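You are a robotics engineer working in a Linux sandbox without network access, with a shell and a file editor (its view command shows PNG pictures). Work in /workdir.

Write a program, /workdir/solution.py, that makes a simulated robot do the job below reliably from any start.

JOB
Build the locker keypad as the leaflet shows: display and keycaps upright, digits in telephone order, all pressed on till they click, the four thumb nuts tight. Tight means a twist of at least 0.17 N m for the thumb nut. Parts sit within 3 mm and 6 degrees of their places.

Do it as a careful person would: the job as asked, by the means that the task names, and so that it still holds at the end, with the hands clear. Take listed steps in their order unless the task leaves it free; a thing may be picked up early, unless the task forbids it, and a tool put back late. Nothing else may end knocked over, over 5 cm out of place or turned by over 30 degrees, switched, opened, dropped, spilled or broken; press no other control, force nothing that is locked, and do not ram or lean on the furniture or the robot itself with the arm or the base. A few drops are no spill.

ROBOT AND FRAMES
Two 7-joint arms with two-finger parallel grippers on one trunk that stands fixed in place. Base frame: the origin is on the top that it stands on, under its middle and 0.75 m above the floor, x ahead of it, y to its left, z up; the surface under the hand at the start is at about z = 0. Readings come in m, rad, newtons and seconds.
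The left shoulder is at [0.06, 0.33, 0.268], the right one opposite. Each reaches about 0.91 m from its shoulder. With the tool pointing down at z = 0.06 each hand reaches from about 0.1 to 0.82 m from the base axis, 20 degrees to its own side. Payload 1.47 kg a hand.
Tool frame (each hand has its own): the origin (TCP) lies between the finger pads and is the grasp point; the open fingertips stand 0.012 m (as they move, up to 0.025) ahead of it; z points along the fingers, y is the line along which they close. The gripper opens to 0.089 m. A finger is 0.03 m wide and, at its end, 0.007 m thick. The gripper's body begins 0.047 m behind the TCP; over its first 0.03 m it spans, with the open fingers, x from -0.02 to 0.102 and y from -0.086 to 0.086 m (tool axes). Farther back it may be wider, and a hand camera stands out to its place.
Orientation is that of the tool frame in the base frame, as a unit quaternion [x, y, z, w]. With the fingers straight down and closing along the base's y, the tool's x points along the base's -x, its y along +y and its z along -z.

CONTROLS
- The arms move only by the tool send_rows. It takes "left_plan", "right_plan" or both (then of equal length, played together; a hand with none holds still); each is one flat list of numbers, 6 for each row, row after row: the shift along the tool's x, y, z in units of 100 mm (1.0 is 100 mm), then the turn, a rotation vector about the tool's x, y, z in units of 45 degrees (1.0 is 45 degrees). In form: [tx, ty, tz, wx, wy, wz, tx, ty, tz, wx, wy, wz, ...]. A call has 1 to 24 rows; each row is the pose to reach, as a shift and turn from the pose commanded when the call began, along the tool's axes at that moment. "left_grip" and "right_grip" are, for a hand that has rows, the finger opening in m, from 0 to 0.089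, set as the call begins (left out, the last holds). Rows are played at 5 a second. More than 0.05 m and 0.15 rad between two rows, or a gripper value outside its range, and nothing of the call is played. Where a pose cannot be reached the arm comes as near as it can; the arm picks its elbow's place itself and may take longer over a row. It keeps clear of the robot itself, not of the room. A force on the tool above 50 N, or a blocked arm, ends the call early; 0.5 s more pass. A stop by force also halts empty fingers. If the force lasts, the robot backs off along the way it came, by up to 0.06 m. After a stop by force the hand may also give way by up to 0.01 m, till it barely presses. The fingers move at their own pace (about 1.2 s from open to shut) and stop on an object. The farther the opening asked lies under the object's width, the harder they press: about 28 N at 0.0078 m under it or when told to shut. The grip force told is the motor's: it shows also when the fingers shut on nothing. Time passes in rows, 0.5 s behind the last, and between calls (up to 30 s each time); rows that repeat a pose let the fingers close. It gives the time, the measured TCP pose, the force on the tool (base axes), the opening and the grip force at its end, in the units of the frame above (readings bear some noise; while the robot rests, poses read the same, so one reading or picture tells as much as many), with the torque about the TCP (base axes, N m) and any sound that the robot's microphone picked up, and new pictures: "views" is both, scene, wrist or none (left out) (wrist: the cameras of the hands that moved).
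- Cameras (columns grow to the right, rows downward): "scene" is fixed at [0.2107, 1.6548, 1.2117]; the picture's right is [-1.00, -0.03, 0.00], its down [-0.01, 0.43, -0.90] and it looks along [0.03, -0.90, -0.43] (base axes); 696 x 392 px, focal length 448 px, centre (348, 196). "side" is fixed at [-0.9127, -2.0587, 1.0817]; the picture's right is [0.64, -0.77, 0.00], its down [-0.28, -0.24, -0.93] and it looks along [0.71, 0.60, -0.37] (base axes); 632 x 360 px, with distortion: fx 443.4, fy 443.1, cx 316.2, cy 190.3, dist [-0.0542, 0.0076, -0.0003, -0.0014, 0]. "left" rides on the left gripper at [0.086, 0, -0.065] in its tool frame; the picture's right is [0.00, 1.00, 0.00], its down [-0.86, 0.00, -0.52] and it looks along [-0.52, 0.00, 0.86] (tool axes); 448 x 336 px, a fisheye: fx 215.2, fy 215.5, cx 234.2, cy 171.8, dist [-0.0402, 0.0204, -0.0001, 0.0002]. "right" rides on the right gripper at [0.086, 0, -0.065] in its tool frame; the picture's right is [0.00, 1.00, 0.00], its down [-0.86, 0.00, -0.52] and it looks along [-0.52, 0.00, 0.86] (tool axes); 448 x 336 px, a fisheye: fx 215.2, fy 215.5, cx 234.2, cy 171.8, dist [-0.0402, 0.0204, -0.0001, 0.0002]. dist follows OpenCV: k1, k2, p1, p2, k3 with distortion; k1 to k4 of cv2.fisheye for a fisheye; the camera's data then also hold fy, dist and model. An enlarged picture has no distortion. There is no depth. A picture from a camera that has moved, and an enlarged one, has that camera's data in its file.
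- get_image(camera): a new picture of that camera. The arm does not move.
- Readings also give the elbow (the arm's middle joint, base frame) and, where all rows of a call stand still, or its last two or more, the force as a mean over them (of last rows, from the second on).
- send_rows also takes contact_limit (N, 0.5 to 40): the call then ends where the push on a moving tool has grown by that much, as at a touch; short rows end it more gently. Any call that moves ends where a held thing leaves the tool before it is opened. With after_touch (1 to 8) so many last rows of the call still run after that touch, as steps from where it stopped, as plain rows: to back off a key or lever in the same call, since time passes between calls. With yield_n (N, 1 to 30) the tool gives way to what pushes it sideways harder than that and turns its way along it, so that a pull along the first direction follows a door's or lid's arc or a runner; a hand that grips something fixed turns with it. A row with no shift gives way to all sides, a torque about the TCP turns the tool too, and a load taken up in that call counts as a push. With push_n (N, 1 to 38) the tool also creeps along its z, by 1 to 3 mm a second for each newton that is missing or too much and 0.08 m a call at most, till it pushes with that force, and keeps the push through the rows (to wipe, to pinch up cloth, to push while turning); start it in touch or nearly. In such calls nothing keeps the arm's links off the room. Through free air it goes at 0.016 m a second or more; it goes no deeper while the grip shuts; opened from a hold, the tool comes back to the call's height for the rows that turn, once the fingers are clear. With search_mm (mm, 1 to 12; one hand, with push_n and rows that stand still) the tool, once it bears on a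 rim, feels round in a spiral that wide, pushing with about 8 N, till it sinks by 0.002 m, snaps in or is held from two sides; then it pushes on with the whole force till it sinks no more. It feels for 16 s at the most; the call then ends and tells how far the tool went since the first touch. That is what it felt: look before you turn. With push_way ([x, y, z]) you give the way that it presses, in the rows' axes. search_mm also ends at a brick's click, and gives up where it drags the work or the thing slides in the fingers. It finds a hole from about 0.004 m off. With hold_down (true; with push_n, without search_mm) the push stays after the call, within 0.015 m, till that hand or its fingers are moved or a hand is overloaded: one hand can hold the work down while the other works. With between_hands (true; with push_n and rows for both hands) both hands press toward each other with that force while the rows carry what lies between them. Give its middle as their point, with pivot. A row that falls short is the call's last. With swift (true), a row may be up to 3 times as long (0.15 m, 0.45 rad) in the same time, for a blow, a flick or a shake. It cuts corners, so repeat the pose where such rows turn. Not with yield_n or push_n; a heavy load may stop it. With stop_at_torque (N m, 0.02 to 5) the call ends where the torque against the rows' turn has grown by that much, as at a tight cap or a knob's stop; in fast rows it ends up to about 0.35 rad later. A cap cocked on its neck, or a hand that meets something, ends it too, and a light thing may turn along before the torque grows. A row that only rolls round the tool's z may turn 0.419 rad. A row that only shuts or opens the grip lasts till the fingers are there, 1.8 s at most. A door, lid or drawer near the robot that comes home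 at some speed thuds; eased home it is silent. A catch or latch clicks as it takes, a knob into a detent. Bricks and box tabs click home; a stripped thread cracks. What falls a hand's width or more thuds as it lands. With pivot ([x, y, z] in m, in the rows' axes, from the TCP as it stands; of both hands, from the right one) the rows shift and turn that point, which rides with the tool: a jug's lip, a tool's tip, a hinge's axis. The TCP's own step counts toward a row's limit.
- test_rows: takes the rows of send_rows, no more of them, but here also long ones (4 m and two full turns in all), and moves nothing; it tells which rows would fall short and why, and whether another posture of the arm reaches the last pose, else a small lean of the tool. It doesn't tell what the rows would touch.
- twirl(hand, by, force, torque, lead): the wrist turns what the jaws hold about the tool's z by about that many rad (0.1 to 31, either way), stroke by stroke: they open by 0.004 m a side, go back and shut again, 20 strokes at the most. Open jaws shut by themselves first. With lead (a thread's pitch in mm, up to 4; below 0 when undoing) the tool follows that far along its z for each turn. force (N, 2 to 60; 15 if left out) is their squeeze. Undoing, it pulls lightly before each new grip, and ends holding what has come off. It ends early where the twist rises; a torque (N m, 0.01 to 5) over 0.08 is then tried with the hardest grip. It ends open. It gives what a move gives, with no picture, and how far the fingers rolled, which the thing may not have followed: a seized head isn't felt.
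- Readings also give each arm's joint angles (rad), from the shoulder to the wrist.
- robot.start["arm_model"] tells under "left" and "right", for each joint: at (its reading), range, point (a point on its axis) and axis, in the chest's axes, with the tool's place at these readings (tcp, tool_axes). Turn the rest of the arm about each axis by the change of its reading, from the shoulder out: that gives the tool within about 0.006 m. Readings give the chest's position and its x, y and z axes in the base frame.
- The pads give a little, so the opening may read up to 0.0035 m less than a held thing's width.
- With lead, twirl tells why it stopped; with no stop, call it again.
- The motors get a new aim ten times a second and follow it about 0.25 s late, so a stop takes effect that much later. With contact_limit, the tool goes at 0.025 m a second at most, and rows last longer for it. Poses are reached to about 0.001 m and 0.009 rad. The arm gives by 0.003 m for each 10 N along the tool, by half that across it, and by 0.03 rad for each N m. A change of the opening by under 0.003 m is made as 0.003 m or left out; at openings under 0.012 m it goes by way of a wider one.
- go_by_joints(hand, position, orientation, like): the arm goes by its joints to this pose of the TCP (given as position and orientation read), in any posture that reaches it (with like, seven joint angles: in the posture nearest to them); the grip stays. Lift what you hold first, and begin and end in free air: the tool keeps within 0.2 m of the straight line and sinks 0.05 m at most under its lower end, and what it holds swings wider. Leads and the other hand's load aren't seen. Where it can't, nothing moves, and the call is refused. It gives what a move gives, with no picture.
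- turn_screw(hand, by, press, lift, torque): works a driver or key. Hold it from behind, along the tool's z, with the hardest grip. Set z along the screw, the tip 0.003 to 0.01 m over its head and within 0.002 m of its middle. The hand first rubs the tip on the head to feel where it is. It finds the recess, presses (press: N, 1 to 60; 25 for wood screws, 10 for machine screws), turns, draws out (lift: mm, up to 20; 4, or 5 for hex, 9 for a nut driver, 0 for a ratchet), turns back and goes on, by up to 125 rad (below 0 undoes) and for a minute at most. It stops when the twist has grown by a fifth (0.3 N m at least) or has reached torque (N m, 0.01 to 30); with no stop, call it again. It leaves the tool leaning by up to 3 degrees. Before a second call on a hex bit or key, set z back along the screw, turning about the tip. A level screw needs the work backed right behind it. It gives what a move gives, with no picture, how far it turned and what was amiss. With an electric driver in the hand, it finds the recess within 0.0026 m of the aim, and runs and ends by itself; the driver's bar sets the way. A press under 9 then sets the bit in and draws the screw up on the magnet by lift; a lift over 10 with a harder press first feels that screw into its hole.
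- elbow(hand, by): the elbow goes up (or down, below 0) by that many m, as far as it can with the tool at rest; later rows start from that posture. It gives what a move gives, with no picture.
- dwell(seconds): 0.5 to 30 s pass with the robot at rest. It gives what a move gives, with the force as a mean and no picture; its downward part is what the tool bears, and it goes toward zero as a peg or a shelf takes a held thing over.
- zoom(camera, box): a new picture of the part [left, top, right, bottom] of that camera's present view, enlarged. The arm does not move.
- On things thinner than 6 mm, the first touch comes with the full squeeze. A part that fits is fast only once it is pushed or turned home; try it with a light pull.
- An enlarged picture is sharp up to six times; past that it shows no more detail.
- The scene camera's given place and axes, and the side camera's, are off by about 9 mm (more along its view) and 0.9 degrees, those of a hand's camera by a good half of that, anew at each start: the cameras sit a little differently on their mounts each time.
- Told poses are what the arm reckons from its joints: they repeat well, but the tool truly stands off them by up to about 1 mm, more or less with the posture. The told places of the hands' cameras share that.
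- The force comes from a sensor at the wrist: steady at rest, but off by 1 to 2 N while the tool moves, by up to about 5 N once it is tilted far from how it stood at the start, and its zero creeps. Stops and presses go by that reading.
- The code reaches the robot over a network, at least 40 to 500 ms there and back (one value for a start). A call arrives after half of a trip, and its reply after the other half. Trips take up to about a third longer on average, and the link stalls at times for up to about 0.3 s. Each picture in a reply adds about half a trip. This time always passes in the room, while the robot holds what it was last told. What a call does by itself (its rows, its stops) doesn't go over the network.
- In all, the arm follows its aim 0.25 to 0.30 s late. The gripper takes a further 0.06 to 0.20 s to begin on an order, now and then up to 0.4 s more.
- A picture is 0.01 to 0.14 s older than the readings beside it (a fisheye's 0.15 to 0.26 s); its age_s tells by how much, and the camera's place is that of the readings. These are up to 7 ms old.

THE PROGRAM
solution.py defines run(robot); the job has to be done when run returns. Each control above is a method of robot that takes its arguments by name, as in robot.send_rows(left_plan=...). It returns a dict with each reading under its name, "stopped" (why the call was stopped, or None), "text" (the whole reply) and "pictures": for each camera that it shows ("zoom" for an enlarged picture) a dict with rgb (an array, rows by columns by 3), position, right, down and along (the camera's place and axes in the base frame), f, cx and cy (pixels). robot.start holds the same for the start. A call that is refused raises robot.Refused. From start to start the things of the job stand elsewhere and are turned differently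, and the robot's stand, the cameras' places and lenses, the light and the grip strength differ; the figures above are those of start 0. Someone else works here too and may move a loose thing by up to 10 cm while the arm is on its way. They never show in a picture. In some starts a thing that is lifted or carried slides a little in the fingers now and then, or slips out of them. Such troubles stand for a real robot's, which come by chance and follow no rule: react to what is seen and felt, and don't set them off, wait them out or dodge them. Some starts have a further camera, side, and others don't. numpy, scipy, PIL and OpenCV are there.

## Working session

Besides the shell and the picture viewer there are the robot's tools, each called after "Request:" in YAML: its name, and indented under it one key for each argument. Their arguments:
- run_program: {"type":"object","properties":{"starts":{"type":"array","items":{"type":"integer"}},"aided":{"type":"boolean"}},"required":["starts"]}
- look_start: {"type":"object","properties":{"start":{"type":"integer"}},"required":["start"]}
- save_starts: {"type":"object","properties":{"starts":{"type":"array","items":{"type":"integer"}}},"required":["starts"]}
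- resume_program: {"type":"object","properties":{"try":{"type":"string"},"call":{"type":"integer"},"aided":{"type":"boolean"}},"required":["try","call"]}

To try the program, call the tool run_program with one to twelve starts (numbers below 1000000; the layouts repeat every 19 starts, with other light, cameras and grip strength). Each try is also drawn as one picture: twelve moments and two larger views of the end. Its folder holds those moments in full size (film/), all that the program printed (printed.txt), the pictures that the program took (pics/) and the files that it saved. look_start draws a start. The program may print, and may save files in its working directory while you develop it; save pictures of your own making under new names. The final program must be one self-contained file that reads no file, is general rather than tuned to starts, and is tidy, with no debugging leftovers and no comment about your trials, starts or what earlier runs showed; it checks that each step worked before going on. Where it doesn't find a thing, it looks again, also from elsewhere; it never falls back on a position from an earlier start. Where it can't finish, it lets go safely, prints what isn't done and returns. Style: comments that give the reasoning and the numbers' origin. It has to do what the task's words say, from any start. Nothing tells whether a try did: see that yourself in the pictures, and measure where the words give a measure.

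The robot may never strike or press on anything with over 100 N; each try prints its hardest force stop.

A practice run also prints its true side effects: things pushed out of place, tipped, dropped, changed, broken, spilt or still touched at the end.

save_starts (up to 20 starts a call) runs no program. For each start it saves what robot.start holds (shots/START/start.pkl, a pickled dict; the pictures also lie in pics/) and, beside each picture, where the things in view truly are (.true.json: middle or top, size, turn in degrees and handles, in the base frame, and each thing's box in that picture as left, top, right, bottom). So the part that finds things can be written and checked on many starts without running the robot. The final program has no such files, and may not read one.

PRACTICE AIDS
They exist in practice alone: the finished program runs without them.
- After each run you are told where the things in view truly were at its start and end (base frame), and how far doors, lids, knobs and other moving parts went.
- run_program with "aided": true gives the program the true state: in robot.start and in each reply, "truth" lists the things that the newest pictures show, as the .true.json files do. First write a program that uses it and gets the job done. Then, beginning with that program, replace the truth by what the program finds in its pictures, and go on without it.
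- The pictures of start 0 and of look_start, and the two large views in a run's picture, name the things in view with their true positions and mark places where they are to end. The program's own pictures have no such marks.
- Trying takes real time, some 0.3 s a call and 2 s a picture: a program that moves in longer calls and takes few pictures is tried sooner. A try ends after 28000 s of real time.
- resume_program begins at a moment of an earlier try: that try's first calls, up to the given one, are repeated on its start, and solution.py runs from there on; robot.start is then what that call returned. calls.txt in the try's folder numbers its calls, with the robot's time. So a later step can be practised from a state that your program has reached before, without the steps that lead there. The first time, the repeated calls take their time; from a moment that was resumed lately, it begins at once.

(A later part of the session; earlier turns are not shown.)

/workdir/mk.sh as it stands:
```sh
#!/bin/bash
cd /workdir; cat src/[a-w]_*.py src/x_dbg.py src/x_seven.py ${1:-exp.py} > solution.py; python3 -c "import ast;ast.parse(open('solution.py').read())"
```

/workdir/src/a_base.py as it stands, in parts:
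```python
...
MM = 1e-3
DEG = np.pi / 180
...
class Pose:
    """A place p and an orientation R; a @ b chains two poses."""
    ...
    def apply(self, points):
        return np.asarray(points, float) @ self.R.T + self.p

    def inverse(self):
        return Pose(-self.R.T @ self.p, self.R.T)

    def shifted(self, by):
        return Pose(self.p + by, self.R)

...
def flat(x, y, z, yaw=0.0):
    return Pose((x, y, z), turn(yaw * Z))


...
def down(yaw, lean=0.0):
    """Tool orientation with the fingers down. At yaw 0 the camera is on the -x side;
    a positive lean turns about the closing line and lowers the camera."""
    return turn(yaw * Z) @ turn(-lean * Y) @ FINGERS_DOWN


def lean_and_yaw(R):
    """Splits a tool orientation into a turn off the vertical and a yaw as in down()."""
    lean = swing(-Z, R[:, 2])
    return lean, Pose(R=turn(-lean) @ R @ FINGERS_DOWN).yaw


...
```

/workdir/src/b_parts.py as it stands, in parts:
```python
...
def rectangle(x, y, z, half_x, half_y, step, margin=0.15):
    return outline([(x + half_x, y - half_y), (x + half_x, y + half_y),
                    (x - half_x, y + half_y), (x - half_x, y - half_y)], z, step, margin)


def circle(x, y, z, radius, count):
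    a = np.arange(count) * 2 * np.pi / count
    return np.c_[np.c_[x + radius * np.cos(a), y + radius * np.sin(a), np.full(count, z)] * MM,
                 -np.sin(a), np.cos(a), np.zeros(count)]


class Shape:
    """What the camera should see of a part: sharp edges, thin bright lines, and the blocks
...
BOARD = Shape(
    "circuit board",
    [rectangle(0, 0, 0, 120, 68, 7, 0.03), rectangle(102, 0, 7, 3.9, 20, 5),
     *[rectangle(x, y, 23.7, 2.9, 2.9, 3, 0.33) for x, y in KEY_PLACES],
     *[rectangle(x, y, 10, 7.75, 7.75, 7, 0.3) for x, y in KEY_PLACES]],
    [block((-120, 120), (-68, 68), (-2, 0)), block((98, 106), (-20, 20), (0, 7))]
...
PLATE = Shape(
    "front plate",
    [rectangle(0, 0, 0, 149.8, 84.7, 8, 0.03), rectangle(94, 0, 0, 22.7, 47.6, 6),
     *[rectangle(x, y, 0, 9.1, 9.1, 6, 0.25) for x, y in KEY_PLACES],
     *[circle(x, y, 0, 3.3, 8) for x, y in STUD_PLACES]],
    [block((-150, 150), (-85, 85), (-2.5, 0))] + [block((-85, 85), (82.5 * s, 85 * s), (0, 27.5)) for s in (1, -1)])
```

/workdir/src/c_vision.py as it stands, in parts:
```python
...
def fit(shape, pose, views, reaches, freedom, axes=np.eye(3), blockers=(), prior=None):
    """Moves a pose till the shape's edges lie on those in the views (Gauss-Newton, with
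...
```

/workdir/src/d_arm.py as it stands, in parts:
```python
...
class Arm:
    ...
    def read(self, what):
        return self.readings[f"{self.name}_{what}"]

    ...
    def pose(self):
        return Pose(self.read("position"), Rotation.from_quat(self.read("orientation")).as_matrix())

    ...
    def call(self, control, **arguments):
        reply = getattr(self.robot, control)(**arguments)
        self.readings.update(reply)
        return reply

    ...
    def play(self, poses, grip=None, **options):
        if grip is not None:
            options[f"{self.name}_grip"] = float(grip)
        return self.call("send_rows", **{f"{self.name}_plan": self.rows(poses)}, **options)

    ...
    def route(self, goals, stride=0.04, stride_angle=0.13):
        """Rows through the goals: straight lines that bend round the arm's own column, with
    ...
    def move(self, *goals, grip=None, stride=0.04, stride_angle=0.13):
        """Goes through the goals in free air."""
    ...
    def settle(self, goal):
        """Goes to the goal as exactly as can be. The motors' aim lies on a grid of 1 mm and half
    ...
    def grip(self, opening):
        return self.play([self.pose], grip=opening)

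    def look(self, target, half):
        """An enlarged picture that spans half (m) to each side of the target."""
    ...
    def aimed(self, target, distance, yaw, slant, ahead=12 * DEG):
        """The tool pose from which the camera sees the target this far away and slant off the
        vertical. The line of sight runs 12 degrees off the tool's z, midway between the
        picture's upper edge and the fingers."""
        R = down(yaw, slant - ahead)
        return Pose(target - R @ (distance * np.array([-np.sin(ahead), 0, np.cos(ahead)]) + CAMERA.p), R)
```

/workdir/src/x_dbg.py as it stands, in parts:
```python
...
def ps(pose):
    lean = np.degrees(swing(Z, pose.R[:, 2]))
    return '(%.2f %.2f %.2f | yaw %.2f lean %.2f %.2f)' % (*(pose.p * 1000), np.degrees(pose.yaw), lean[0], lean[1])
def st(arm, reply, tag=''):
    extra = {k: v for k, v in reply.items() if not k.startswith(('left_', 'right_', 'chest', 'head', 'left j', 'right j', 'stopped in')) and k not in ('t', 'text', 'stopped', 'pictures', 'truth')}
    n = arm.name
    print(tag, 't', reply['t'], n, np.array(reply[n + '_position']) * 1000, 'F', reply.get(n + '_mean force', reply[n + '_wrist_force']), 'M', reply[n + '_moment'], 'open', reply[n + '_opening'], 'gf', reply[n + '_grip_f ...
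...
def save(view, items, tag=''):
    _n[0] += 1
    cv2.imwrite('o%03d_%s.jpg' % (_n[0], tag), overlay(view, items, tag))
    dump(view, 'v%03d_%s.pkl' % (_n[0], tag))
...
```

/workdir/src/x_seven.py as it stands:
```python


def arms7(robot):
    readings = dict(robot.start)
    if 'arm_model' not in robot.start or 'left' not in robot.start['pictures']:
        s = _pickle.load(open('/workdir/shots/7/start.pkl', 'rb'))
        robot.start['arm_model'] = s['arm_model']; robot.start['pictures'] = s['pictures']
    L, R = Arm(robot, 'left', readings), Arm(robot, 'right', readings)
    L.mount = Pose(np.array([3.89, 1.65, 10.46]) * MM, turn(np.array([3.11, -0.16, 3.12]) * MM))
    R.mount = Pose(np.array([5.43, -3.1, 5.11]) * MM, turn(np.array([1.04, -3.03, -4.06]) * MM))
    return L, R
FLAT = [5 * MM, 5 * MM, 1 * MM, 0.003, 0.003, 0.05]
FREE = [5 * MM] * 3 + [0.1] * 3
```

Request:
run_program:
  starts: [0,1,2,3,4,5,6,7,8,9,10,11]

```text
start 0: the program ran to its end; ended at 52 s after 28 calls; force stops 0; side effects: none; picture: runs/022_start0/film.png
truly, at the start (base frame, m): grey keypad housing middle [0.331, -0.008, 0.032], turned 83.0 degrees; green circuit board middle [0.36, -0.21, 0.025], turned -90.0 degrees; front plate middle [0.37, 0.215, 0.035], turned -90.0 degrees; display middle [0.541, 0.369, 0.021], turned -131.0 degrees; thumb nut middle [0.183, 0.449, 0.008], turned 80.0 degrees; thumb nut middle [0.258, 0.369, 0.02], turned 10.0 degrees; thumb nut middle [0.344, 0.328, 0.02], turned 161.0 degrees; thumb nut middle [0.333, 0.429, 0.02], turned -45.0 degrees; one keycap middle [0.373, -0.412, 0.02], turned -75.0 degrees; two keycap middle [0.229, -0.49, 0.014], turned 40.0 degrees; three keycap middle [0.539, -0.465,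 0.02], turned -111.0 degrees; four keycap middle [0.188, -0.181, 0.015], turned -85.0 degrees; five keycap middle [0.534, -0.397, 0.02], turned -163.0 degrees; six keycap middle [0.311, -0.443, 0.02], turned -4.0 degrees; seven keycap middle [0.21, -0.435, 0.02], turned 119.0 degrees; eight keycap middle [0.544, -0.311, 0.02], turned 40.0 degrees
truly, at the end (base frame, m): grey keypad housing middle [0.331, -0.008, 0.032], turned 83.0 degrees; green circuit board middle [0.36, -0.21, 0.025], turned -90.0 degrees; front plate middle [0.37, 0.215, 0.035], turned -90.0 degrees; display middle [0.541, 0.369, 0.021], turned -131.0 degrees; thumb nut middle [0.183, 0.449, 0.008], turned 80.0 degrees; thumb nut middle [0.258, 0.369, 0.02], turned 10.0 degrees; thumb nut middle [0.344, 0.328, 0.02], turned 161.0 degrees; thumb nut middle [0.333, 0.429, 0.02], turned -45.0 degrees; one keycap middle [0.373, -0.412, 0.02], turned -75.0 degrees; two keycap middle [0.229, -0.49, 0.014], turned 40.0 degrees; three keycap middle [0.539, -0.465, 0.02], turned -111.0 degrees; four keycap middle [0.188, -0.181, 0.015], turned -85.0 degrees; five keycap middle [0.534, -0.397, 0.02], turned -163.0 degrees; six keycap middle [0.311, -0.443, 0.02], turned -4.0 degrees; seven keycap middle [0.21, -0.435, 0.02], turned 119.0 degrees; eight keycap middle [0.544, -0.311, 0.02], turned 40.0 degrees
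start real 0.0 sim 0.0 07:21:18
dwell real 24.5 sim 21.4 07:21:43
10 calls real 16.4 sim 9.7 07:21:59
moves real 24.5 sim 17.7 07:22:23
5 zooms real 7.8 sim 0.0 07:22:31
5 images real 10.4 sim 0.0 07:22:42

start 1: the program ran to its end; ended at 49 s after 28 calls; force stops 0; side effects: none; picture: runs/022_start1/film.png
truly, at the start (base frame, m): grey keypad housing middle [0.37, 0.18, 0.032], turned -90.0 degrees; green circuit board middle [0.36, -0.01, 0.025], turned -90.0 degrees; front plate middle [0.37, 0.415, 0.035], turned -90.0 degrees; display middle [0.472, 0.611, 0.021], turned 130.0 degrees; thumb nut middle [0.161, 0.454, 0.008], turned -119.0 degrees; thumb nut middle [0.164, 0.503, 0.008], turned -39.0 degrees; thumb nut middle [0.312, 0.579, 0.02], turned -97.0 degrees; thumb nut middle [0.16, 0.61, 0.008], turned 115.0 degrees; one keycap middle [0.374, -0.134, 0.02], turned 31.0 degrees; two keycap middle [0.176, -0.272, 0.008], turned 5.0 degrees; three keycap middle [0.532, -0.076, 0.02], turned 170.0 degrees; four keycap middle [0.317, -0.164, 0.02], turned 115.0 degrees; five keycap middle [0.55, -0.215, 0.02], turned 82.0 degrees; six keycap middle [0.204, -0.223, 0.02], turned 105.0 degrees; seven keycap middle [0.275, -0.289, 0.008], turned -78.0 degrees; eight keycap middle [0.445, -0.171, 0.02], turned -74.0 degrees
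truly, at the end (base frame, m): grey keypad housing middle [0.37, 0.18, 0.032], turned -90.0 degrees; green circuit board middle [0.36, -0.01, 0.025], turned -90.0 degrees; front plate middle [0.37, 0.415, 0.035], turned -90.0 degrees; display middle [0.472, 0.611, 0.021], turned 130.0 degrees; thumb nut middle [0.161, 0.454, 0.008], turned -119.0 degrees; thumb nut middle [0.164, 0.503, 0.008], turned -39.0 degrees; thumb nut middle [0.312, 0.579, 0.02], turned -97.0 degrees; thumb nut middle [0.16, 0.61, 0.008], turned 115.0 degrees; one keycap middle [0.374, -0.134, 0.02], turned 31.0 degrees; two keycap middle [0.176, -0.272, 0.008], turned 5.0 degrees; three keycap middle [0.532, -0.076, 0.02], turned 170.0 degrees; four keycap middle [0.317, -0.164, 0.02], turned 115.0 degrees; five keycap middle [0.55, -0.215, 0.02], turned 82.0 degrees; six keycap middle [0.204, -0.223, 0.02], turned 105.0 degrees; seven keycap middle [0.275, -0.289, 0.008], turned -78.0 degrees; eight keycap middle [0.445, -0.171, 0.02], turned -74.0 degrees
start real 0.0 sim 0.0 07:22:03
dwell real 21.8 sim 21.2 07:22:25
10 calls real 14.0 sim 8.6 07:22:39
moves real 21.8 sim 17.1 07:23:01
5 zooms real 5.4 sim 0.0 07:23:06
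5 images real 6.7 sim 0.0 07:23:13

start 2: the program ran to its end; ended at 48 s after 28 calls; force stops 0; side effects: none; picture: runs/022_start2/film.png
truly, at the start (base frame, m): grey keypad housing middle [0.37, 0.08, 0.032], turned -90.0 degrees; green circuit board middle [0.36, -0.11, 0.025], turned -90.0 degrees; front plate middle [0.37, 0.315, 0.035], turned -90.0 degrees; display middle [0.524, 0.542, 0.019], turned -141.0 degrees; thumb nut middle [0.19, 0.301, 0.01], turned 89.0 degrees; thumb nut middle [0.184, 0.361, 0.008], turned 61.0 degrees; thumb nut middle [0.308, 0.201, 0.02], turned -113.0 degrees; thumb nut middle [0.213, 0.452, 0.02], turned 76.0 degrees; one keycap middle [0.428, -0.294, 0.02], turned -41.0 degrees; two keycap middle [0.171, -0.187, 0.008], turned 175.0 degrees; three keycap middle [0.543, -0.238, 0.02], turned 63.0 degrees; four keycap middle [0.249, -0.388, 0.008], turned 94.0 degrees; five keycap middle [0.436, -0.361, 0.02], turned 168.0 degrees; six keycap middle [0.306, -0.378, 0.017], turned 19.0 degrees; seven keycap middle [0.168, 0.034, 0.008], turned -52.0 degrees; eight keycap middle [0.49, -0.303, 0.02], turned -77.0 degrees
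truly, at the end (base frame, m): grey keypad housing middle [0.37, 0.08, 0.032], turned -90.0 degrees; green circuit board middle [0.36, -0.11, 0.025], turned -90.0 degrees; front plate middle [0.37, 0.315, 0.035], turned -90.0 degrees; display middle [0.524, 0.542, 0.019], turned -141.0 degrees; thumb nut middle [0.19, 0.301, 0.01], turned 89.0 degrees; thumb nut middle [0.184, 0.361, 0.008], turned 61.0 degrees; thumb nut middle [0.308, 0.201, 0.02], turned -113.0 degrees; thumb nut middle [0.213, 0.452, 0.02], turned 76.0 degrees; one keycap middle [0.428, -0.294, 0.02], turned -41.0 degrees; two keycap middle [0.171, -0.187, 0.008], turned 175.0 degrees; three keycap middle [0.543, -0.238, 0.02], turned 63.0 degrees; four keycap middle [0.249, -0.388, 0.008], turned 94.0 degrees; five keycap middle [0.436, -0.361, 0.02], turned 168.0 degrees; six keycap middle [0.306, -0.378, 0.017], turned 19.0 degrees; seven keycap middle [0.168, 0.034, 0.008], turned -52.0 degrees; eight keycap middle [0.49, -0.303, 0.02], turned -77.0 degrees
start real 0.0 sim 0.0 07:20:40
dwell real 19.0 sim 21.3 07:20:59
10 calls real 11.8 sim 8.4 07:21:10
moves real 24.2 sim 17.1 07:21:35
5 zooms real 11.7 sim 0.0 07:21:46
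5 images real 12.6 sim 0.0 07:21:59

start 3: the program ran to its end; ended at 53 s after 28 calls; force stops 0; side effects: none; picture: runs/022_start3/film.png
truly, at the start (base frame, m): grey keypad housing middle [0.37, 0.08, 0.032], turned -90.0 degrees; green circuit board middle [0.36, -0.11, 0.025], turned -90.0 degrees; front plate middle [0.37, 0.315, 0.035], turned -90.0 degrees; display middle [0.396, 0.536, 0.02], turned 63.0 degrees; thumb nut middle [0.176, 0.303, 0.008], turned -88.0 degrees; thumb nut middle [0.228, 0.461, 0.02], turned -152.0 degrees; thumb nut middle [0.179, 0.251, 0.008], turned -43.0 degrees; thumb nut middle [0.268, 0.512, 0.02], turned -156.0 degrees; one keycap middle [0.517, -0.301, 0.02], turned 34.0 degrees; two keycap middle [0.296, -0.357, 0.02], turned -76.0 degrees; three keycap middle [0.411, -0.27, 0.02], turned 112.0 degrees; four keycap middle [0.206, -0.279, 0.02], turned 83.0 degrees; five keycap middle [0.489, -0.381, 0.015], turned -1.0 degrees; six keycap middle [0.263, -0.299, 0.02], turned -34.0 degrees; seven keycap middle [0.328, -0.225, 0.02], turned -87.0 degrees; eight keycap middle [0.559, -0.208, 0.02], turned 123.0 degrees
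truly, at the end (base frame, m): grey keypad housing middle [0.37, 0.08, 0.032], turned -90.0 degrees; green circuit board middle [0.36, -0.11, 0.025], turned -90.0 degrees; front plate middle [0.37, 0.315, 0.035], turned -90.0 degrees; display middle [0.396, 0.536, 0.02], turned 63.0 degrees; thumb nut middle [0.176, 0.303, 0.008], turned -88.0 degrees; thumb nut middle [0.228, 0.461, 0.02], turned -152.0 degrees; thumb nut middle [0.179, 0.251, 0.008], turned -43.0 degrees; thumb nut middle [0.268, 0.512, 0.02], turned -156.0 degrees; one keycap middle [0.517, -0.301, 0.02], turned 34.0 degrees; two keycap middle [0.296, -0.357, 0.02], turned -76.0 degrees; three keycap middle [0.411, -0.27, 0.02], turned 112.0 degrees; four keycap middle [0.206, -0.279, 0.02], turned 83.0 degrees; five keycap middle [0.489, -0.381, 0.015], turned -1.0 degrees; six keycap middle [0.263, -0.299, 0.02], turned -34.0 degrees; seven keycap middle [0.328, -0.225, 0.02], turned -87.0 degrees; eight keycap middle [0.559, -0.208, 0.02], turned 123.0 degrees
start real 0.0 sim 0.0 07:22:11
dwell real 21.5 sim 21.5 07:22:32
10 calls real 14.7 sim 9.9 07:22:47
moves real 20.7 sim 18.0 07:23:08
5 zooms real 8.0 sim 0.0 07:23:16
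5 images real 8.8 sim 0.0 07:23:24

start 4: the program ran to its end; ended at 61 s after 28 calls; force stops 0; side effects: none; picture: runs/022_start4/film.png
truly, at the start (base frame, m): grey keypad housing middle [0.37, 0.18, 0.032], turned -90.0 degrees; green circuit board middle [0.36, -0.01, 0.025], turned -90.0 degrees; front plate middle [0.37, 0.415, 0.035], turned -90.0 degrees; display middle [0.568, 0.569, 0.021], turned -83.0 degrees; thumb nut middle [0.164, 0.27, 0.008], turned -168.0 degrees; thumb nut middle [0.178, 0.415, 0.008], turned -132.0 degrees; thumb nut middle [0.174, 0.487, 0.008], turned -70.0 degrees; thumb nut middle [0.162, 0.599, 0.008], turned -96.0 degrees; one keycap middle [0.535, -0.125, 0.02], turned 155.0 degrees; two keycap middle [0.224, -0.203, 0.02], turned 116.0 degrees; three keycap middle [0.36, -0.252, 0.02], turned 44.0 degrees; four keycap middle [0.184, -0.042, 0.015], turned -44.0 degrees; five keycap middle [0.512, -0.191, 0.02], turned 145.0 degrees; six keycap middle [0.171, -0.179, 0.008], turned 95.0 degrees; seven keycap middle [0.275, -0.288, 0.008], turned 175.0 degrees; eight keycap middle [0.547, -0.285, 0.014], turned 170.0 degrees
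truly, at the end (base frame, m): grey keypad housing middle [0.37, 0.18, 0.032], turned -90.0 degrees; green circuit board middle [0.36, -0.01, 0.025], turned -90.0 degrees; front plate middle [0.37, 0.415, 0.035], turned -90.0 degrees; display middle [0.568, 0.569, 0.021], turned -83.0 degrees; thumb nut middle [0.164, 0.27, 0.008], turned -168.0 degrees; thumb nut middle [0.178, 0.415, 0.008], turned -132.0 degrees; thumb nut middle [0.174, 0.487, 0.008], turned -70.0 degrees; thumb nut middle [0.162, 0.599, 0.008], turned -96.0 degrees; one keycap middle [0.535, -0.125, 0.02], turned 155.0 degrees; two keycap middle [0.224, -0.203, 0.02], turned 116.0 degrees; three keycap middle [0.36, -0.252, 0.02], turned 44.0 degrees; four keycap middle [0.184, -0.042, 0.015], turned -44.0 degrees; five keycap middle [0.512, -0.191, 0.02], turned 145.0 degrees; six keycap middle [0.171, -0.179, 0.008], turned 95.0 degrees; seven keycap middle [0.275, -0.288, 0.008], turned 175.0 degrees; eight keycap middle [0.547, -0.285, 0.014], turned 170.0 degrees
start real 0.0 sim 0.0 07:21:18
dwell real 26.4 sim 21.9 07:21:44
10 calls real 22.3 sim 12.4 07:22:07
moves real 24.1 sim 19.3 07:22:31
5 zooms real 12.2 sim 0.0 07:22:43
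5 images real 9.5 sim 0.0 07:22:52

start 5: the program ran to its end; ended at 50 s after 28 calls; force stops 0; side effects: none; picture: runs/022_start5/film.png
truly, at the start (base frame, m): grey keypad housing middle [0.37, 0.08, 0.032], turned -90.0 degrees; green circuit board middle [0.36, -0.11, 0.025], turned -90.0 degrees; front plate middle [0.37, 0.315, 0.035], turned -90.0 degrees; display middle [0.488, 0.436, 0.021], turned -5.0 degrees; thumb nut middle [0.168, 0.499, 0.008], turned -119.0 degrees; thumb nut middle [0.326, 0.494, 0.02], turned 82.0 degrees; thumb nut middle [0.177, 0.255, 0.012], turned 88.0 degrees; thumb nut middle [0.169, 0.427, 0.008], turned -38.0 degrees; one keycap middle [0.397, -0.335, 0.02], turned 124.0 degrees; two keycap middle [0.311, -0.384, 0.014], turned -173.0 degrees; three keycap middle [0.558, -0.353, 0.02], turned 71.0 degrees; four keycap middle [0.249, -0.215, 0.02], turned -145.0 degrees; five keycap middle [0.489, -0.327, 0.02], turned 0.0 degrees; six keycap middle [0.179, 0.048, 0.008], turned 24.0 degrees; seven keycap middle [0.168, -0.22, 0.008], turned 173.0 degrees; eight keycap middle [0.524, -0.232, 0.02], turned -29.0 degrees
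truly, at the end (base frame, m): grey keypad housing middle [0.37, 0.08, 0.032], turned -90.0 degrees; green circuit board middle [0.36, -0.11, 0.025], turned -90.0 degrees; front plate middle [0.37, 0.315, 0.035], turned -90.0 degrees; display middle [0.488, 0.436, 0.021], turned -5.0 degrees; thumb nut middle [0.168, 0.499, 0.008], turned -119.0 degrees; thumb nut middle [0.326, 0.494, 0.02], turned 82.0 degrees; thumb nut middle [0.177, 0.255, 0.012], turned 88.0 degrees; thumb nut middle [0.169, 0.427, 0.008], turned -38.0 degrees; one keycap middle [0.397, -0.335, 0.02], turned 124.0 degrees; two keycap middle [0.311, -0.384, 0.014], turned -173.0 degrees; three keycap middle [0.558, -0.353, 0.02], turned 71.0 degrees; four keycap middle [0.249, -0.215, 0.02], turned -145.0 degrees; five keycap middle [0.489, -0.327, 0.02], turned 0.0 degrees; six keycap middle [0.179, 0.048, 0.008], turned 24.0 degrees; seven keycap middle [0.168, -0.22, 0.008], turned 173.0 degrees; eight keycap middle [0.524, -0.232, 0.02], turned -29.0 degrees
start real 0.0 sim 0.0 07:21:18
dwell real 25.2 sim 21.4 07:21:43
10 calls real 16.1 sim 8.7 07:22:00
moves real 23.4 sim 17.3 07:22:23
5 zooms real 7.9 sim 0.0 07:22:31
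5 images real 9.2 sim 0.0 07:22:40

start 6: the program ran to its end; ended at 47 s after 28 calls; force stops 0; side effects: none; picture: runs/022_start6/film.png
truly, at the start (base frame, m): grey keypad housing middle [0.37, -0.07, 0.032], turned -90.0 degrees; green circuit board middle [0.36, -0.26, 0.025], turned -90.0 degrees; front plate middle [0.37, 0.165, 0.035], turned -90.0 degrees; display middle [0.354, 0.342, 0.021], turned -101.0 degrees; one keycap middle [0.523, -0.467, 0.02], turned -173.0 degrees; two keycap middle [0.185, -0.491, 0.014], turned -170.0 degrees; three keycap middle [0.517, -0.397, 0.02], turned -37.0 degrees; four keycap middle [0.345, -0.472, 0.02], turned -26.0 degrees; five keycap middle [0.552, -0.54, 0.008], turned -176.0 degrees; six keycap middle [0.28, -0.507, 0.02], turned 175.0 degrees; seven keycap middle [0.202, -0.262, 0.02], turned -26.0 degrees; eight keycap middle [0.419, -0.393, 0.02], turned -73.0 degrees; nine keycap middle [0.402, -0.465, 0.02], turned -19.0 degrees; clear keycap middle [0.233, -0.48, 0.02], turned 72.0 degrees; zero keycap middle [0.522, -0.315, 0.02], turned -119.0 degrees; okay keycap middle [0.191, -0.361, 0.015], turned 91.0 degrees
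truly, at the end (base frame, m): grey keypad housing middle [0.37, -0.07, 0.032], turned -90.0 degrees; green circuit board middle [0.36, -0.26, 0.025], turned -90.0 degrees; front plate middle [0.37, 0.165, 0.035], turned -90.0 degrees; display middle [0.354, 0.342, 0.021], turned -101.0 degrees; one keycap middle [0.523, -0.467, 0.02], turned -173.0 degrees; two keycap middle [0.185, -0.491, 0.014], turned -170.0 degrees; three keycap middle [0.517, -0.397, 0.02], turned -37.0 degrees; four keycap middle [0.345, -0.472, 0.02], turned -26.0 degrees; five keycap middle [0.552, -0.54, 0.008], turned -176.0 degrees; six keycap middle [0.28, -0.507, 0.02], turned 175.0 degrees; seven keycap middle [0.202, -0.262, 0.02], turned -26.0 degrees; eight keycap middle [0.419, -0.393, 0.02], turned -73.0 degrees; nine keycap middle [0.402, -0.465, 0.02], turned -19.0 degrees; clear keycap middle [0.233, -0.48, 0.02], turned 72.0 degrees; zero keycap middle [0.522, -0.315, 0.02], turned -119.0 degrees; okay keycap middle [0.191, -0.361, 0.015], turned 91.0 degrees
start real 0.0 sim 0.0 07:22:11
dwell real 22.4 sim 21.2 07:22:34
10 calls real 12.7 sim 8.1 07:22:46
moves real 20.0 sim 16.8 07:23:06
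5 zooms real 6.1 sim 0.0 07:23:12
5 images real 6.5 sim 0.0 07:23:19

start 7: the program ran to its end; ended at 51 s after 28 calls; force stops 0; side effects: none; picture: runs/022_start7/film.png
truly, at the start (base frame, m): grey keypad housing middle [0.37, -0.02, 0.032], turned -90.0 degrees; green circuit board middle [0.36, -0.21, 0.025], turned -90.0 degrees; front plate middle [0.37, 0.215, 0.035], turned -90.0 degrees; display middle [0.404, 0.376, 0.021], turned 80.0 degrees; thumb nut middle [0.301, 0.403, 0.02], turned -160.0 degrees; thumb nut middle [0.322, 0.349, 0.02], turned 109.0 degrees; thumb nut middle [0.162, 0.221, 0.008], turned -110.0 degrees; thumb nut middle [0.175, 0.354, 0.008], turned -17.0 degrees; one keycap middle [0.489, -0.361, 0.02], turned -79.0 degrees; two keycap middle [0.179, -0.377, 0.008], turned 95.0 degrees; three keycap middle [0.422, -0.489, 0.008], turned 154.0 degrees; four keycap middle [0.207, -0.44, 0.02], turned -169.0 degrees; five keycap middle [0.414, -0.325, 0.02], turned -113.0 degrees; six keycap middle [0.307, -0.335, 0.02], turned 162.0 degrees; seven keycap middle [0.207, -0.32, 0.02], turned -127.0 degrees; eight keycap middle [0.566, -0.325, 0.02], turned -151.0 degrees
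truly, at the end (base frame, m): grey keypad housing middle [0.37, -0.02, 0.032], turned -90.0 degrees; green circuit board middle [0.36, -0.21, 0.025], turned -90.0 degrees; front plate middle [0.37, 0.215, 0.035], turned -90.0 degrees; display middle [0.404, 0.376, 0.021], turned 80.0 degrees; thumb nut middle [0.301, 0.403, 0.02], turned -160.0 degrees; thumb nut middle [0.322, 0.349, 0.02], turned 109.0 degrees; thumb nut middle [0.162, 0.221, 0.008], turned -110.0 degrees; thumb nut middle [0.175, 0.354, 0.008], turned -17.0 degrees; one keycap middle [0.489, -0.361, 0.02], turned -79.0 degrees; two keycap middle [0.179, -0.377, 0.008], turned 95.0 degrees; three keycap middle [0.422, -0.489, 0.008], turned 154.0 degrees; four keycap middle [0.207, -0.44, 0.02], turned -169.0 degrees; five keycap middle [0.414, -0.325, 0.02], turned -113.0 degrees; six keycap middle [0.307, -0.335, 0.02], turned 162.0 degrees; seven keycap middle [0.207, -0.32, 0.02], turned -127.0 degrees; eight keycap middle [0.566, -0.325, 0.02], turned -151.0 degrees
start real 0.0 sim 0.0 07:21:17
dwell real 24.8 sim 21.4 07:21:41
10 calls real 15.9 sim 9.2 07:21:57
moves real 25.1 sim 17.5 07:22:23
5 zooms real 8.3 sim 0.0 07:22:31
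5 images real 10.6 sim 0.0 07:22:41

start 8: the program ran to its end; ended at 48 s after 28 calls; force stops 0; side effects: none; picture: runs/022_start8/film.png
truly, at the start (base frame, m): grey keypad housing middle [0.345, 0.215, 0.032], turned 94.0 degrees; green circuit board middle [0.36, -0.01, 0.025], turned -90.0 degrees; front plate middle [0.37, 0.415, 0.035], turned -90.0 degrees; display middle [0.402, 0.582, 0.021], turned -152.0 degrees; thumb nut middle [0.167, 0.55, 0.008], turned -5.0 degrees; thumb nut middle [0.173, 0.477, 0.008], turned -44.0 degrees; thumb nut middle [0.259, 0.534, 0.02], turned -19.0 degrees; thumb nut middle [0.249, 0.61, 0.02], turned -144.0 degrees; one keycap middle [0.396, -0.184, 0.02], turned -85.0 degrees; two keycap middle [0.196, -0.286, 0.008], turned 7.0 degrees; three keycap middle [0.464, -0.125, 0.02], turned -87.0 degrees; four keycap middle [0.318, -0.179, 0.02], turned -64.0 degrees; five keycap middle [0.54, -0.153, 0.02], turned -166.0 degrees; six keycap middle [0.32, -0.113, 0.02], turned 166.0 degrees; seven keycap middle [0.18, -0.133, 0.008], turned -107.0 degrees; eight keycap middle [0.529, -0.087, 0.02], turned 136.0 degrees
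truly, at the end (base frame, m): grey keypad housing middle [0.345, 0.215, 0.032], turned 94.0 degrees; green circuit board middle [0.36, -0.01, 0.025], turned -90.0 degrees; front plate middle [0.37, 0.415, 0.035], turned -90.0 degrees; display middle [0.402, 0.582, 0.021], turned -152.0 degrees; thumb nut middle [0.167, 0.55, 0.008], turned -5.0 degrees; thumb nut middle [0.173, 0.477, 0.008], turned -44.0 degrees; thumb nut middle [0.259, 0.534, 0.02], turned -19.0 degrees; thumb nut middle [0.249, 0.61, 0.02], turned -144.0 degrees; one keycap middle [0.396, -0.184, 0.02], turned -85.0 degrees; two keycap middle [0.196, -0.286, 0.008], turned 7.0 degrees; three keycap middle [0.464, -0.125, 0.02], turned -87.0 degrees; four keycap middle [0.318, -0.179, 0.02], turned -64.0 degrees; five keycap middle [0.54, -0.153, 0.02], turned -166.0 degrees; six keycap middle [0.32, -0.113, 0.02], turned 166.0 degrees; seven keycap middle [0.18, -0.133, 0.008], turned -107.0 degrees; eight keycap middle [0.529, -0.087, 0.02], turned 136.0 degrees
start real 0.0 sim 0.0 07:20:40
dwell real 19.4 sim 21.3 07:20:59
10 calls real 12.0 sim 8.1 07:21:11
moves real 24.0 sim 16.9 07:21:35
5 zooms real 12.8 sim 0.0 07:21:48
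5 images real 12.4 sim 0.0 07:22:01

start 9: the program ran to its end; ended at 54 s after 28 calls; force stops 0; side effects: none; picture: runs/022_start9/film.png
truly, at the start (base frame, m): grey keypad housing middle [0.37, 0.08, 0.032], turned -90.0 degrees; green circuit board middle [0.36, -0.11, 0.025], turned -90.0 degrees; front plate middle [0.37, 0.315, 0.035], turned -90.0 degrees; display middle [0.516, 0.478, 0.021], turned -119.0 degrees; thumb nut middle [0.166, 0.224, 0.008], turned 170.0 degrees; thumb nut middle [0.181, 0.271, 0.008], turned -88.0 degrees; thumb nut middle [0.27, 0.523, 0.02], turned -82.0 degrees; thumb nut middle [0.19, 0.501, 0.012], turned -64.0 degrees; one keycap middle [0.542, -0.382, 0.014], turned 90.0 degrees; two keycap middle [0.174, -0.367, 0.008], turned 108.0 degrees; three keycap middle [0.557, -0.173, 0.02], turned -114.0 degrees; four keycap middle [0.256, -0.382, 0.016], turned -111.0 degrees; five keycap middle [0.47, -0.285, 0.02], turned 76.0 degrees; six keycap middle [0.165, 0.025, 0.008], turned -173.0 degrees; seven keycap middle [0.206, -0.231, 0.02], turned 160.0 degrees; eight keycap middle [0.55, -0.313, 0.02], turned -41.0 degrees
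truly, at the end (base frame, m): grey keypad housing middle [0.37, 0.08, 0.032], turned -90.0 degrees; green circuit board middle [0.36, -0.11, 0.025], turned -90.0 degrees; front plate middle [0.37, 0.315, 0.035], turned -90.0 degrees; display middle [0.516, 0.478, 0.021], turned -119.0 degrees; thumb nut middle [0.166, 0.224, 0.008], turned 170.0 degrees; thumb nut middle [0.181, 0.271, 0.008], turned -88.0 degrees; thumb nut middle [0.27, 0.523, 0.02], turned -82.0 degrees; thumb nut middle [0.19, 0.501, 0.012], turned -64.0 degrees; one keycap middle [0.542, -0.382, 0.014], turned 90.0 degrees; two keycap middle [0.174, -0.367, 0.008], turned 108.0 degrees; three keycap middle [0.557, -0.173, 0.02], turned -114.0 degrees; four keycap middle [0.256, -0.382, 0.016], turned -111.0 degrees; five keycap middle [0.47, -0.285, 0.02], turned 76.0 degrees; six keycap middle [0.165, 0.025, 0.008], turned -173.0 degrees; seven keycap middle [0.206, -0.231, 0.02], turned 160.0 degrees; eight keycap middle [0.55, -0.313, 0.02], turned -41.0 degrees
start real 0.0 sim 0.0 07:22:09
dwell real 21.8 sim 21.4 07:22:30
10 calls real 15.9 sim 10.4 07:22:46
moves real 21.1 sim 18.2 07:23:07
5 zooms real 10.0 sim 0.0 07:23:18
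5 images real 8.8 sim 0.0 07:23:26

start 10: the program ran to its end; ended at 48 s after 28 calls; force stops 0; side effects: none; picture: runs/022_start10/film.png
truly, at the start (base frame, m): grey keypad housing middle [0.37, -0.02, 0.032], turned -90.0 degrees; green circuit board middle [0.36, -0.21, 0.025], turned -90.0 degrees; front plate middle [0.37, 0.215, 0.035], turned -90.0 degrees; display middle [0.501, 0.362, 0.021], turned 52.0 degrees; thumb nut middle [0.215, 0.392, 0.02], turned 80.0 degrees; thumb nut middle [0.172, 0.181, 0.008], turned -127.0 degrees; thumb nut middle [0.337, 0.443, 0.008], turned 0.0 degrees; thumb nut middle [0.287, 0.402, 0.02], turned 43.0 degrees; one keycap middle [0.429, -0.448, 0.02], turned 23.0 degrees; two keycap middle [0.309, -0.387, 0.02], turned -20.0 degrees; three keycap middle [0.356, -0.487, 0.008], turned -5.0 degrees; four keycap middle [0.305, -0.482, 0.014], turned 1.0 degrees; five keycap middle [0.514, -0.391, 0.02], turned 30.0 degrees; six keycap middle [0.231, -0.336, 0.02], turned 78.0 degrees; seven keycap middle [0.294, -0.323, 0.02], turned -169.0 degrees; eight keycap middle [0.523, -0.31, 0.02], turned -76.0 degrees
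truly, at the end (base frame, m): grey keypad housing middle [0.37, -0.02, 0.032], turned -90.0 degrees; green circuit board middle [0.36, -0.21, 0.025], turned -90.0 degrees; front plate middle [0.37, 0.215, 0.035], turned -90.0 degrees; display middle [0.501, 0.362, 0.021], turned 52.0 degrees; thumb nut middle [0.215, 0.392, 0.02], turned 80.0 degrees; thumb nut middle [0.172, 0.181, 0.008], turned -127.0 degrees; thumb nut middle [0.337, 0.443, 0.008], turned 0.0 degrees; thumb nut middle [0.287, 0.402, 0.02], turned 43.0 degrees; one keycap middle [0.429, -0.448, 0.02], turned 23.0 degrees; two keycap middle [0.309, -0.387, 0.02], turned -20.0 degrees; three keycap middle [0.356, -0.487, 0.008], turned -5.0 degrees; four keycap middle [0.305, -0.482, 0.014], turned 1.0 degrees; five keycap middle [0.514, -0.391, 0.02], turned 30.0 degrees; six keycap middle [0.231, -0.336, 0.02], turned 78.0 degrees; seven keycap middle [0.294, -0.323, 0.02], turned -169.0 degrees; eight keycap middle [0.523, -0.31, 0.02], turned -76.0 degrees
start real 0.0 sim 0.0 07:20:40
dwell real 19.2 sim 21.3 07:20:59
10 calls real 11.6 sim 8.2 07:21:10
moves real 23.8 sim 16.9 07:21:34
5 zooms real 14.8 sim 0.0 07:21:49
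5 images real 15.4 sim 0.0 07:22:04

start 11: the program ran to its end; ended at 57 s after 28 calls; force stops 0; side effects: none; picture: runs/022_start11/film.png
truly, at the start (base frame, m): grey keypad housing middle [0.37, 0.08, 0.032], turned -90.0 degrees; green circuit board middle [0.36, -0.11, 0.025], turned -90.0 degrees; front plate middle [0.37, 0.315, 0.035], turned -90.0 degrees; display middle [0.521, 0.477, 0.021], turned 21.0 degrees; thumb nut middle [0.157, 0.525, 0.008], turned 94.0 degrees; thumb nut middle [0.21, 0.431, 0.02], turned -153.0 degrees; thumb nut middle [0.296, 0.546, 0.008], turned 144.0 degrees; thumb nut middle [0.325, 0.449, 0.02], turned 116.0 degrees; one keycap middle [0.557, -0.281, 0.02], turned 25.0 degrees; two keycap middle [0.184, -0.208, 0.015], turned -137.0 degrees; three keycap middle [0.509, -0.173, 0.02], turned -177.0 degrees; four keycap middle [0.205, -0.274, 0.02], turned -157.0 degrees; five keycap middle [0.5, -0.365, 0.02], turned -172.0 degrees; six keycap middle [0.257, -0.326, 0.02], turned -80.0 degrees; seven keycap middle [0.321, -0.305, 0.02], turned -144.0 degrees; eight keycap middle [0.403, -0.39, 0.008], turned 117.0 degrees
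truly, at the end (base frame, m): grey keypad housing middle [0.37, 0.08, 0.032], turned -90.0 degrees; green circuit board middle [0.36, -0.11, 0.025], turned -90.0 degrees; front plate middle [0.37, 0.315, 0.035], turned -90.0 degrees; display middle [0.521, 0.477, 0.021], turned 21.0 degrees; thumb nut middle [0.157, 0.525, 0.008], turned 94.0 degrees; thumb nut middle [0.21, 0.431, 0.02], turned -153.0 degrees; thumb nut middle [0.296, 0.546, 0.008], turned 144.0 degrees; thumb nut middle [0.325, 0.449, 0.02], turned 116.0 degrees; one keycap middle [0.557, -0.281, 0.02], turned 25.0 degrees; two keycap middle [0.184, -0.208, 0.015], turned -137.0 degrees; three keycap middle [0.509, -0.173, 0.02], turned -177.0 degrees; four keycap middle [0.205, -0.274, 0.02], turned -157.0 degrees; five keycap middle [0.5, -0.365, 0.02], turned -172.0 degrees; six keycap middle [0.257, -0.326, 0.02], turned -80.0 degrees; seven keycap middle [0.321, -0.305, 0.02], turned -144.0 degrees; eight keycap middle [0.403, -0.39, 0.008], turned 117.0 degrees
start real 0.0 sim 0.0 07:20:40
dwell real 19.5 sim 21.8 07:21:00
10 calls real 14.6 sim 11.1 07:21:14
moves real 27.7 sim 18.7 07:21:42
5 zooms real 16.3 sim 0.0 07:21:58
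5 images real 14.3 sim 0.0 07:22:13
```

```bash
cd /workdir; tail -n 6 runs/0{22,23,24,25,26,27,28,29,30,31,32,33}_*/printed.txt
```

```text
==> runs/022_start0/printed.txt <==
start real 0.0 sim 0.0 07:21:18
dwell real 24.5 sim 21.4 07:21:43
10 calls real 16.4 sim 9.7 07:21:59
moves real 24.5 sim 17.7 07:22:23
5 zooms real 7.8 sim 0.0 07:22:31
5 images real 10.4 sim 0.0 07:22:42

==> runs/022_start1/printed.txt <==
start real 0.0 sim 0.0 07:22:03
dwell real 21.8 sim 21.2 07:22:25
10 calls real 14.0 sim 8.6 07:22:39
moves real 21.8 sim 17.1 07:23:01
5 zooms real 5.4 sim 0.0 07:23:06
5 images real 6.7 sim 0.0 07:23:13

==> runs/022_start10/printed.txt <==
start real 0.0 sim 0.0 07:20:40
dwell real 19.2 sim 21.3 07:20:59
10 calls real 11.6 sim 8.2 07:21:10
moves real 23.8 sim 16.9 07:21:34
5 zooms real 14.8 sim 0.0 07:21:49
5 images real 15.4 sim 0.0 07:22:04

==> runs/022_start11/printed.txt <==
start real 0.0 sim 0.0 07:20:40
dwell real 19.5 sim 21.8 07:21:00
10 calls real 14.6 sim 11.1 07:21:14
moves real 27.7 sim 18.7 07:21:42
5 zooms real 16.3 sim 0.0 07:21:58
5 images real 14.3 sim 0.0 07:22:13

==> runs/022_start2/printed.txt <==
start real 0.0 sim 0.0 07:20:40
dwell real 19.0 sim 21.3 07:20:59
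10 calls real 11.8 sim 8.4 07:21:10
moves real 24.2 sim 17.1 07:21:35
5 zooms real 11.7 sim 0.0 07:21:46
5 images real 12.6 sim 0.0 07:21:59

==> runs/022_start3/printed.txt <==
start real 0.0 sim 0.0 07:22:11
dwell real 21.5 sim 21.5 07:22:32
10 calls real 14.7 sim 9.9 07:22:47
moves real 20.7 sim 18.0 07:23:08
5 zooms real 8.0 sim 0.0 07:23:16
5 images real 8.8 sim 0.0 07:23:24

==> runs/022_start4/printed.txt <==
start real 0.0 sim 0.0 07:21:18
dwell real 26.4 sim 21.9 07:21:44
10 calls real 22.3 sim 12.4 07:22:07
moves real 24.1 sim 19.3 07:22:31
5 zooms real 12.2 sim 0.0 07:22:43
5 images real 9.5 sim 0.0 07:22:52

==> runs/022_start5/printed.txt <==
start real 0.0 sim 0.0 07:21:18
dwell real 25.2 sim 21.4 07:21:43
10 calls real 16.1 sim 8.7 07:22:00
moves real 23.4 sim 17.3 07:22:23
5 zooms real 7.9 sim 0.0 07:22:31
5 images real 9.2 sim 0.0 07:22:40

==> runs/022_start6/printed.txt <==
start real 0.0 sim 0.0 07:22:11
dwell real 22.4 sim 21.2 07:22:34
10 calls real 12.7 sim 8.1 07:22:46
moves real 20.0 sim 16.8 07:23:06
5 zooms real 6.1 sim 0.0 07:23:12
5 images real 6.5 sim 0.0 07:23:19

==> runs/022_start7/printed.txt <==
start real 0.0 sim 0.0 07:21:17
dwell real 24.8 sim 21.4 07:21:41
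10 calls real 15.9 sim 9.2 07:21:57
moves real 25.1 sim 17.5 07:22:23
5 zooms real 8.3 sim 0.0 07:22:31
5 images real 10.6 sim 0.0 07:22:41

==> runs/022_start8/printed.txt <==
start real 0.0 sim 0.0 07:20:40
dwell real 19.4 sim 21.3 07:20:59
10 calls real 12.0 sim 8.1 07:21:11
moves real 24.0 sim 16.9 07:21:35
5 zooms real 12.8 sim 0.0 07:21:48
5 images real 12.4 sim 0.0 07:22:01

==> runs/022_start9/printed.txt <==
start real 0.0 sim 0.0 07:22:09
dwell real 21.8 sim 21.4 07:22:30
10 calls real 15.9 sim 10.4 07:22:46
moves real 21.1 sim 18.2 07:23:07
5 zooms real 10.0 sim 0.0 07:23:18
5 images real 8.8 sim 0.0 07:23:26tail: cannot open 'runs/023_*/printed.txt' for reading: No such file or directory
tail: cannot open 'runs/024_*/printed.txt' for reading: No such file or directory
tail: cannot open 'runs/025_*/printed.txt' for reading: No such file or directory
tail: cannot open 'runs/026_*/printed.txt' for reading: No such file or directory
tail: cannot open 'runs/027_*/printed.txt' for reading: No such file or directory
tail: cannot open 'runs/028_*/printed.txt' for reading: No such file or directory
tail: cannot open 'runs/029_*/printed.txt' for reading: No such file or directory
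tail: cannot open 'runs/030_*/printed.txt' for reading: No such file or directory
tail: cannot open 'runs/031_*/printed.txt' for reading: No such file or directory
tail: cannot open 'runs/032_*/printed.txt' for reading: No such file or directory
tail: cannot open 'runs/033_*/printed.txt' for reading: No such file or directory
```

```bash
cd /workdir && cat > exp.py <<'EOF'

NUT = Shape('nut', [circle(0, 0, 0, 12, 24), circle(0, 0, 0, 2.5, 10)], [])
CAP = Shape('cap', [rectangle(0, 0, -0.5, 13.6, 13.6, 2.5, 0.15)], [])
def run(robot):
    (nuts if robot.start['t'] > 1 else caps)(robot)
def caps(robot):
    L, R = arms7(robot)
    c = flat(0.307, -0.335, 0.029, 252 * DEG); board = flat(0.36, -0.2107, 0.0145)
    R.move(R.aimed(c.p, 0.16, -108 * DEG, 0 * DEG), grip=0.04)
    v = R.look(c.p, 0.03)
    c, s = fit(CAP, c, [v], (20, 12, 8, 4, 2), [5 * MM, 5 * MM, .3 * MM, .001, .001, .1]); print(ps(c), s); save(v, [(CAP, c)], 'cap')
    g = Pose(c.p + (0.0247 - 0.009) * Z, down(c.yaw))
    R.settle(g.shifted(0.02 * Z))
    st(R, R.play(R.route([R.pose.shifted(-0.02 * Z)], 0.004), contact_limit=5), 'down')
    st(R, R.grip(0.01), 'grip')
    held = R.pose.inverse() @ c
    R.move(R.pose.shifted(0.05 * Z), stride=0.02)
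    def seat_of(board): return board @ Pose((-0.004, -0.044, 0.0237 + 0.017))
    R.move(seat_of(board).shifted(0.02 * Z) @ held.inverse()); R.move(seat_of(board).shifted(0.005 * Z) @ held.inverse())
    v = R.look(R.pose.apply([0.0, 0, 0.025]), 0.03)
    c, s = fit(CAP, R.pose @ held, [v], (12, 8, 4, 2), [3 * MM, 3 * MM, .3 * MM, .001, .001, .01]); print('in hand', ps(R.pose @ held), ps(c), s); save(v, [(CAP, c)], 'held')
    print('held', (R.pose.inverse() @ c).p * 1000, held.p * 1000)
    held = R.pose.inverse() @ c
    v = R.look(R.pose.apply([0.03, 0, 0.04]), 0.12)
    board, s = fit(BOARD, board, [v], (6, 4, 2, 1.5), FLAT); print(ps(board), s); save(v, [(BOARD, board)], 'board')
    seat = seat_of(board)
    for off in ((0, 0, 0), (1, 0, 0), (2, 0, 0), (3, 0, 0), (-1, 0, 0), (-2, 0, 0), (0, 1, 0), (0, 2, 0), (0, -1, 0), (0, -2, 0), (0, 0, 4), (0, 0, 8), (0, 0, 0)):
        aim = seat @ flat(off[0] * MM, off[1] * MM, 0, off[2] * DEG)
        R.settle(aim.shifted(0.004 * Z) @ held.inverse()); a = ps(seat.inverse() @ R.pose @ held)
        r = R.play(R.route([R.pose.shifted(-0.02 * Z)], 0.001), contact_limit=3); print(off, a, '->', ps(seat.inverse() @ R.pose @ held), R.read('wrist_force'), r.get('heard'))
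        if off != (0, 0, 0) or a[1] == 'x' or not hasattr(R, 'once'):
            R.once = 1
            R.play(R.route([Pose([*R.pose.p[:2], (seat @ held.inverse()).p[2] + 0.005], R.pose.R)], 0.004))
    for f in (4, 8, 12, 16, 20, 25):
        r = R.play([R.pose] * 8, push_n=f); st(R, r, 'push %d' % f); print('rel', ps(seat.inverse() @ R.pose @ held))
    v = R.look(R.pose.apply([0.0, 0, 0.025]), 0.03); save(v, [(CAP, R.pose @ held)], 'pushed')
    st(R, R.grip(0.034), 'open')
    R.play(R.route([R.pose.shifted(0.06 * Z)]))
    R.move(R.aimed(seat.p, 0.16, -30 * DEG, 40 * DEG)); v = R.look(seat.p - 0.015 * Z, 0.04); save(v, [(CAP, seat), (BOARD, board)], 'after')
def nuts(robot):
    L, R = arms7(robot)
    plate = flat(0.35805, -0.01698, 0.04019, -1.12 * DEG)
    n = flat(0.3213, 0.3486, 0.027)
    g = Pose(n.p + (0.0247 - 0.009) * Z, down(230 * DEG))
    L.move(g.shifted(0.1 * Z), grip=0.04)
    L.settle(g.shifted(0.02 * Z))
    st(L, L.play(L.route([L.pose.shifted(-0.02 * Z)], 0.004), contact_limit=5), 'down')
    st(L, L.grip(0.01), 'grip')
    held = L.pose.inverse() @ n
    L.move(L.pose.shifted(0.07 * Z), stride=0.02)
    seat = plate @ Pose((-0.137, 0.066, 0.015))
    L.move(seat.shifted(0.05 * Z) @ held.inverse()); L.move(seat.shifted(0.02 * Z) @ held.inverse())
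    v = L.look(L.pose.apply([0.0, 0, 0.025]), 0.03)
    n, s = fit(NUT, L.pose @ held, [v], (12, 8, 4, 2), [3 * MM, 3 * MM, .3 * MM, .001, .001, .001]); print('in hand', ps(L.pose @ held), ps(n), s); save(v, [(NUT, n)], 'held')
    held = L.pose.inverse() @ n
    v = L.look(L.pose.apply([0.03, 0, 0.04]), 0.15)
    plate, s = fit(PLATE, plate, [v], (6, 4, 2, 1.5), FLAT); print(ps(plate), s); save(v, [(PLATE, plate)], 'plate')
    seat = plate @ Pose((-0.137, 0.066, 0.015))
    L.settle(seat.shifted(0.017 * Z) @ held.inverse()); print('rel', ps(seat.inverse() @ L.pose @ held))
    st(L, L.play(L.route([L.pose.shifted(-0.02 * Z)], 0.001), contact_limit=4), 'down'); print('rel', ps(seat.inverse() @ L.pose @ held))
    def roll(a, step, grip, wait=3, dz=0, **o):
        n = int(np.ceil(abs(a) / step))
        return L.call('send_rows', left_plan=[0, 0, dz, 0, 0, 0] * wait + [x for k in range(1, n + 1) for x in (0, 0, dz, 0, 0, a * k / n / 45)], left_grip=grip, **o)
    for k in range(14):
        r = roll(225, 23, 0.02, stop_at_torque=0.1); st(L, r, 'fwd%d' % k)
        if r['stopped']: break
        roll(-225, 23, 0.034, dz=0.004)
    y = lean_and_yaw(L.pose.R)[1] / DEG % 360; print(y)
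    save(L.look(L.pose.apply([0.0, 0, 0.025]), 0.03), [], 'tw')
    roll(y - 231, 23, 0.034); st(L, L.grip(0.01), 'regrip')
    for k in range(20):
        r = L.call('send_rows', left_plan=[0, 0, 0, 0, 0, 0.1] * 3); st(L, r, 'yaw %.1f' % (lean_and_yaw(L.pose.R)[1] / DEG))
    save(L.look(L.pose.apply([0.0, 0, 0.025]), 0.03), [], 'tw')
EOF
./mk.sh
```

```text
(no output)
```

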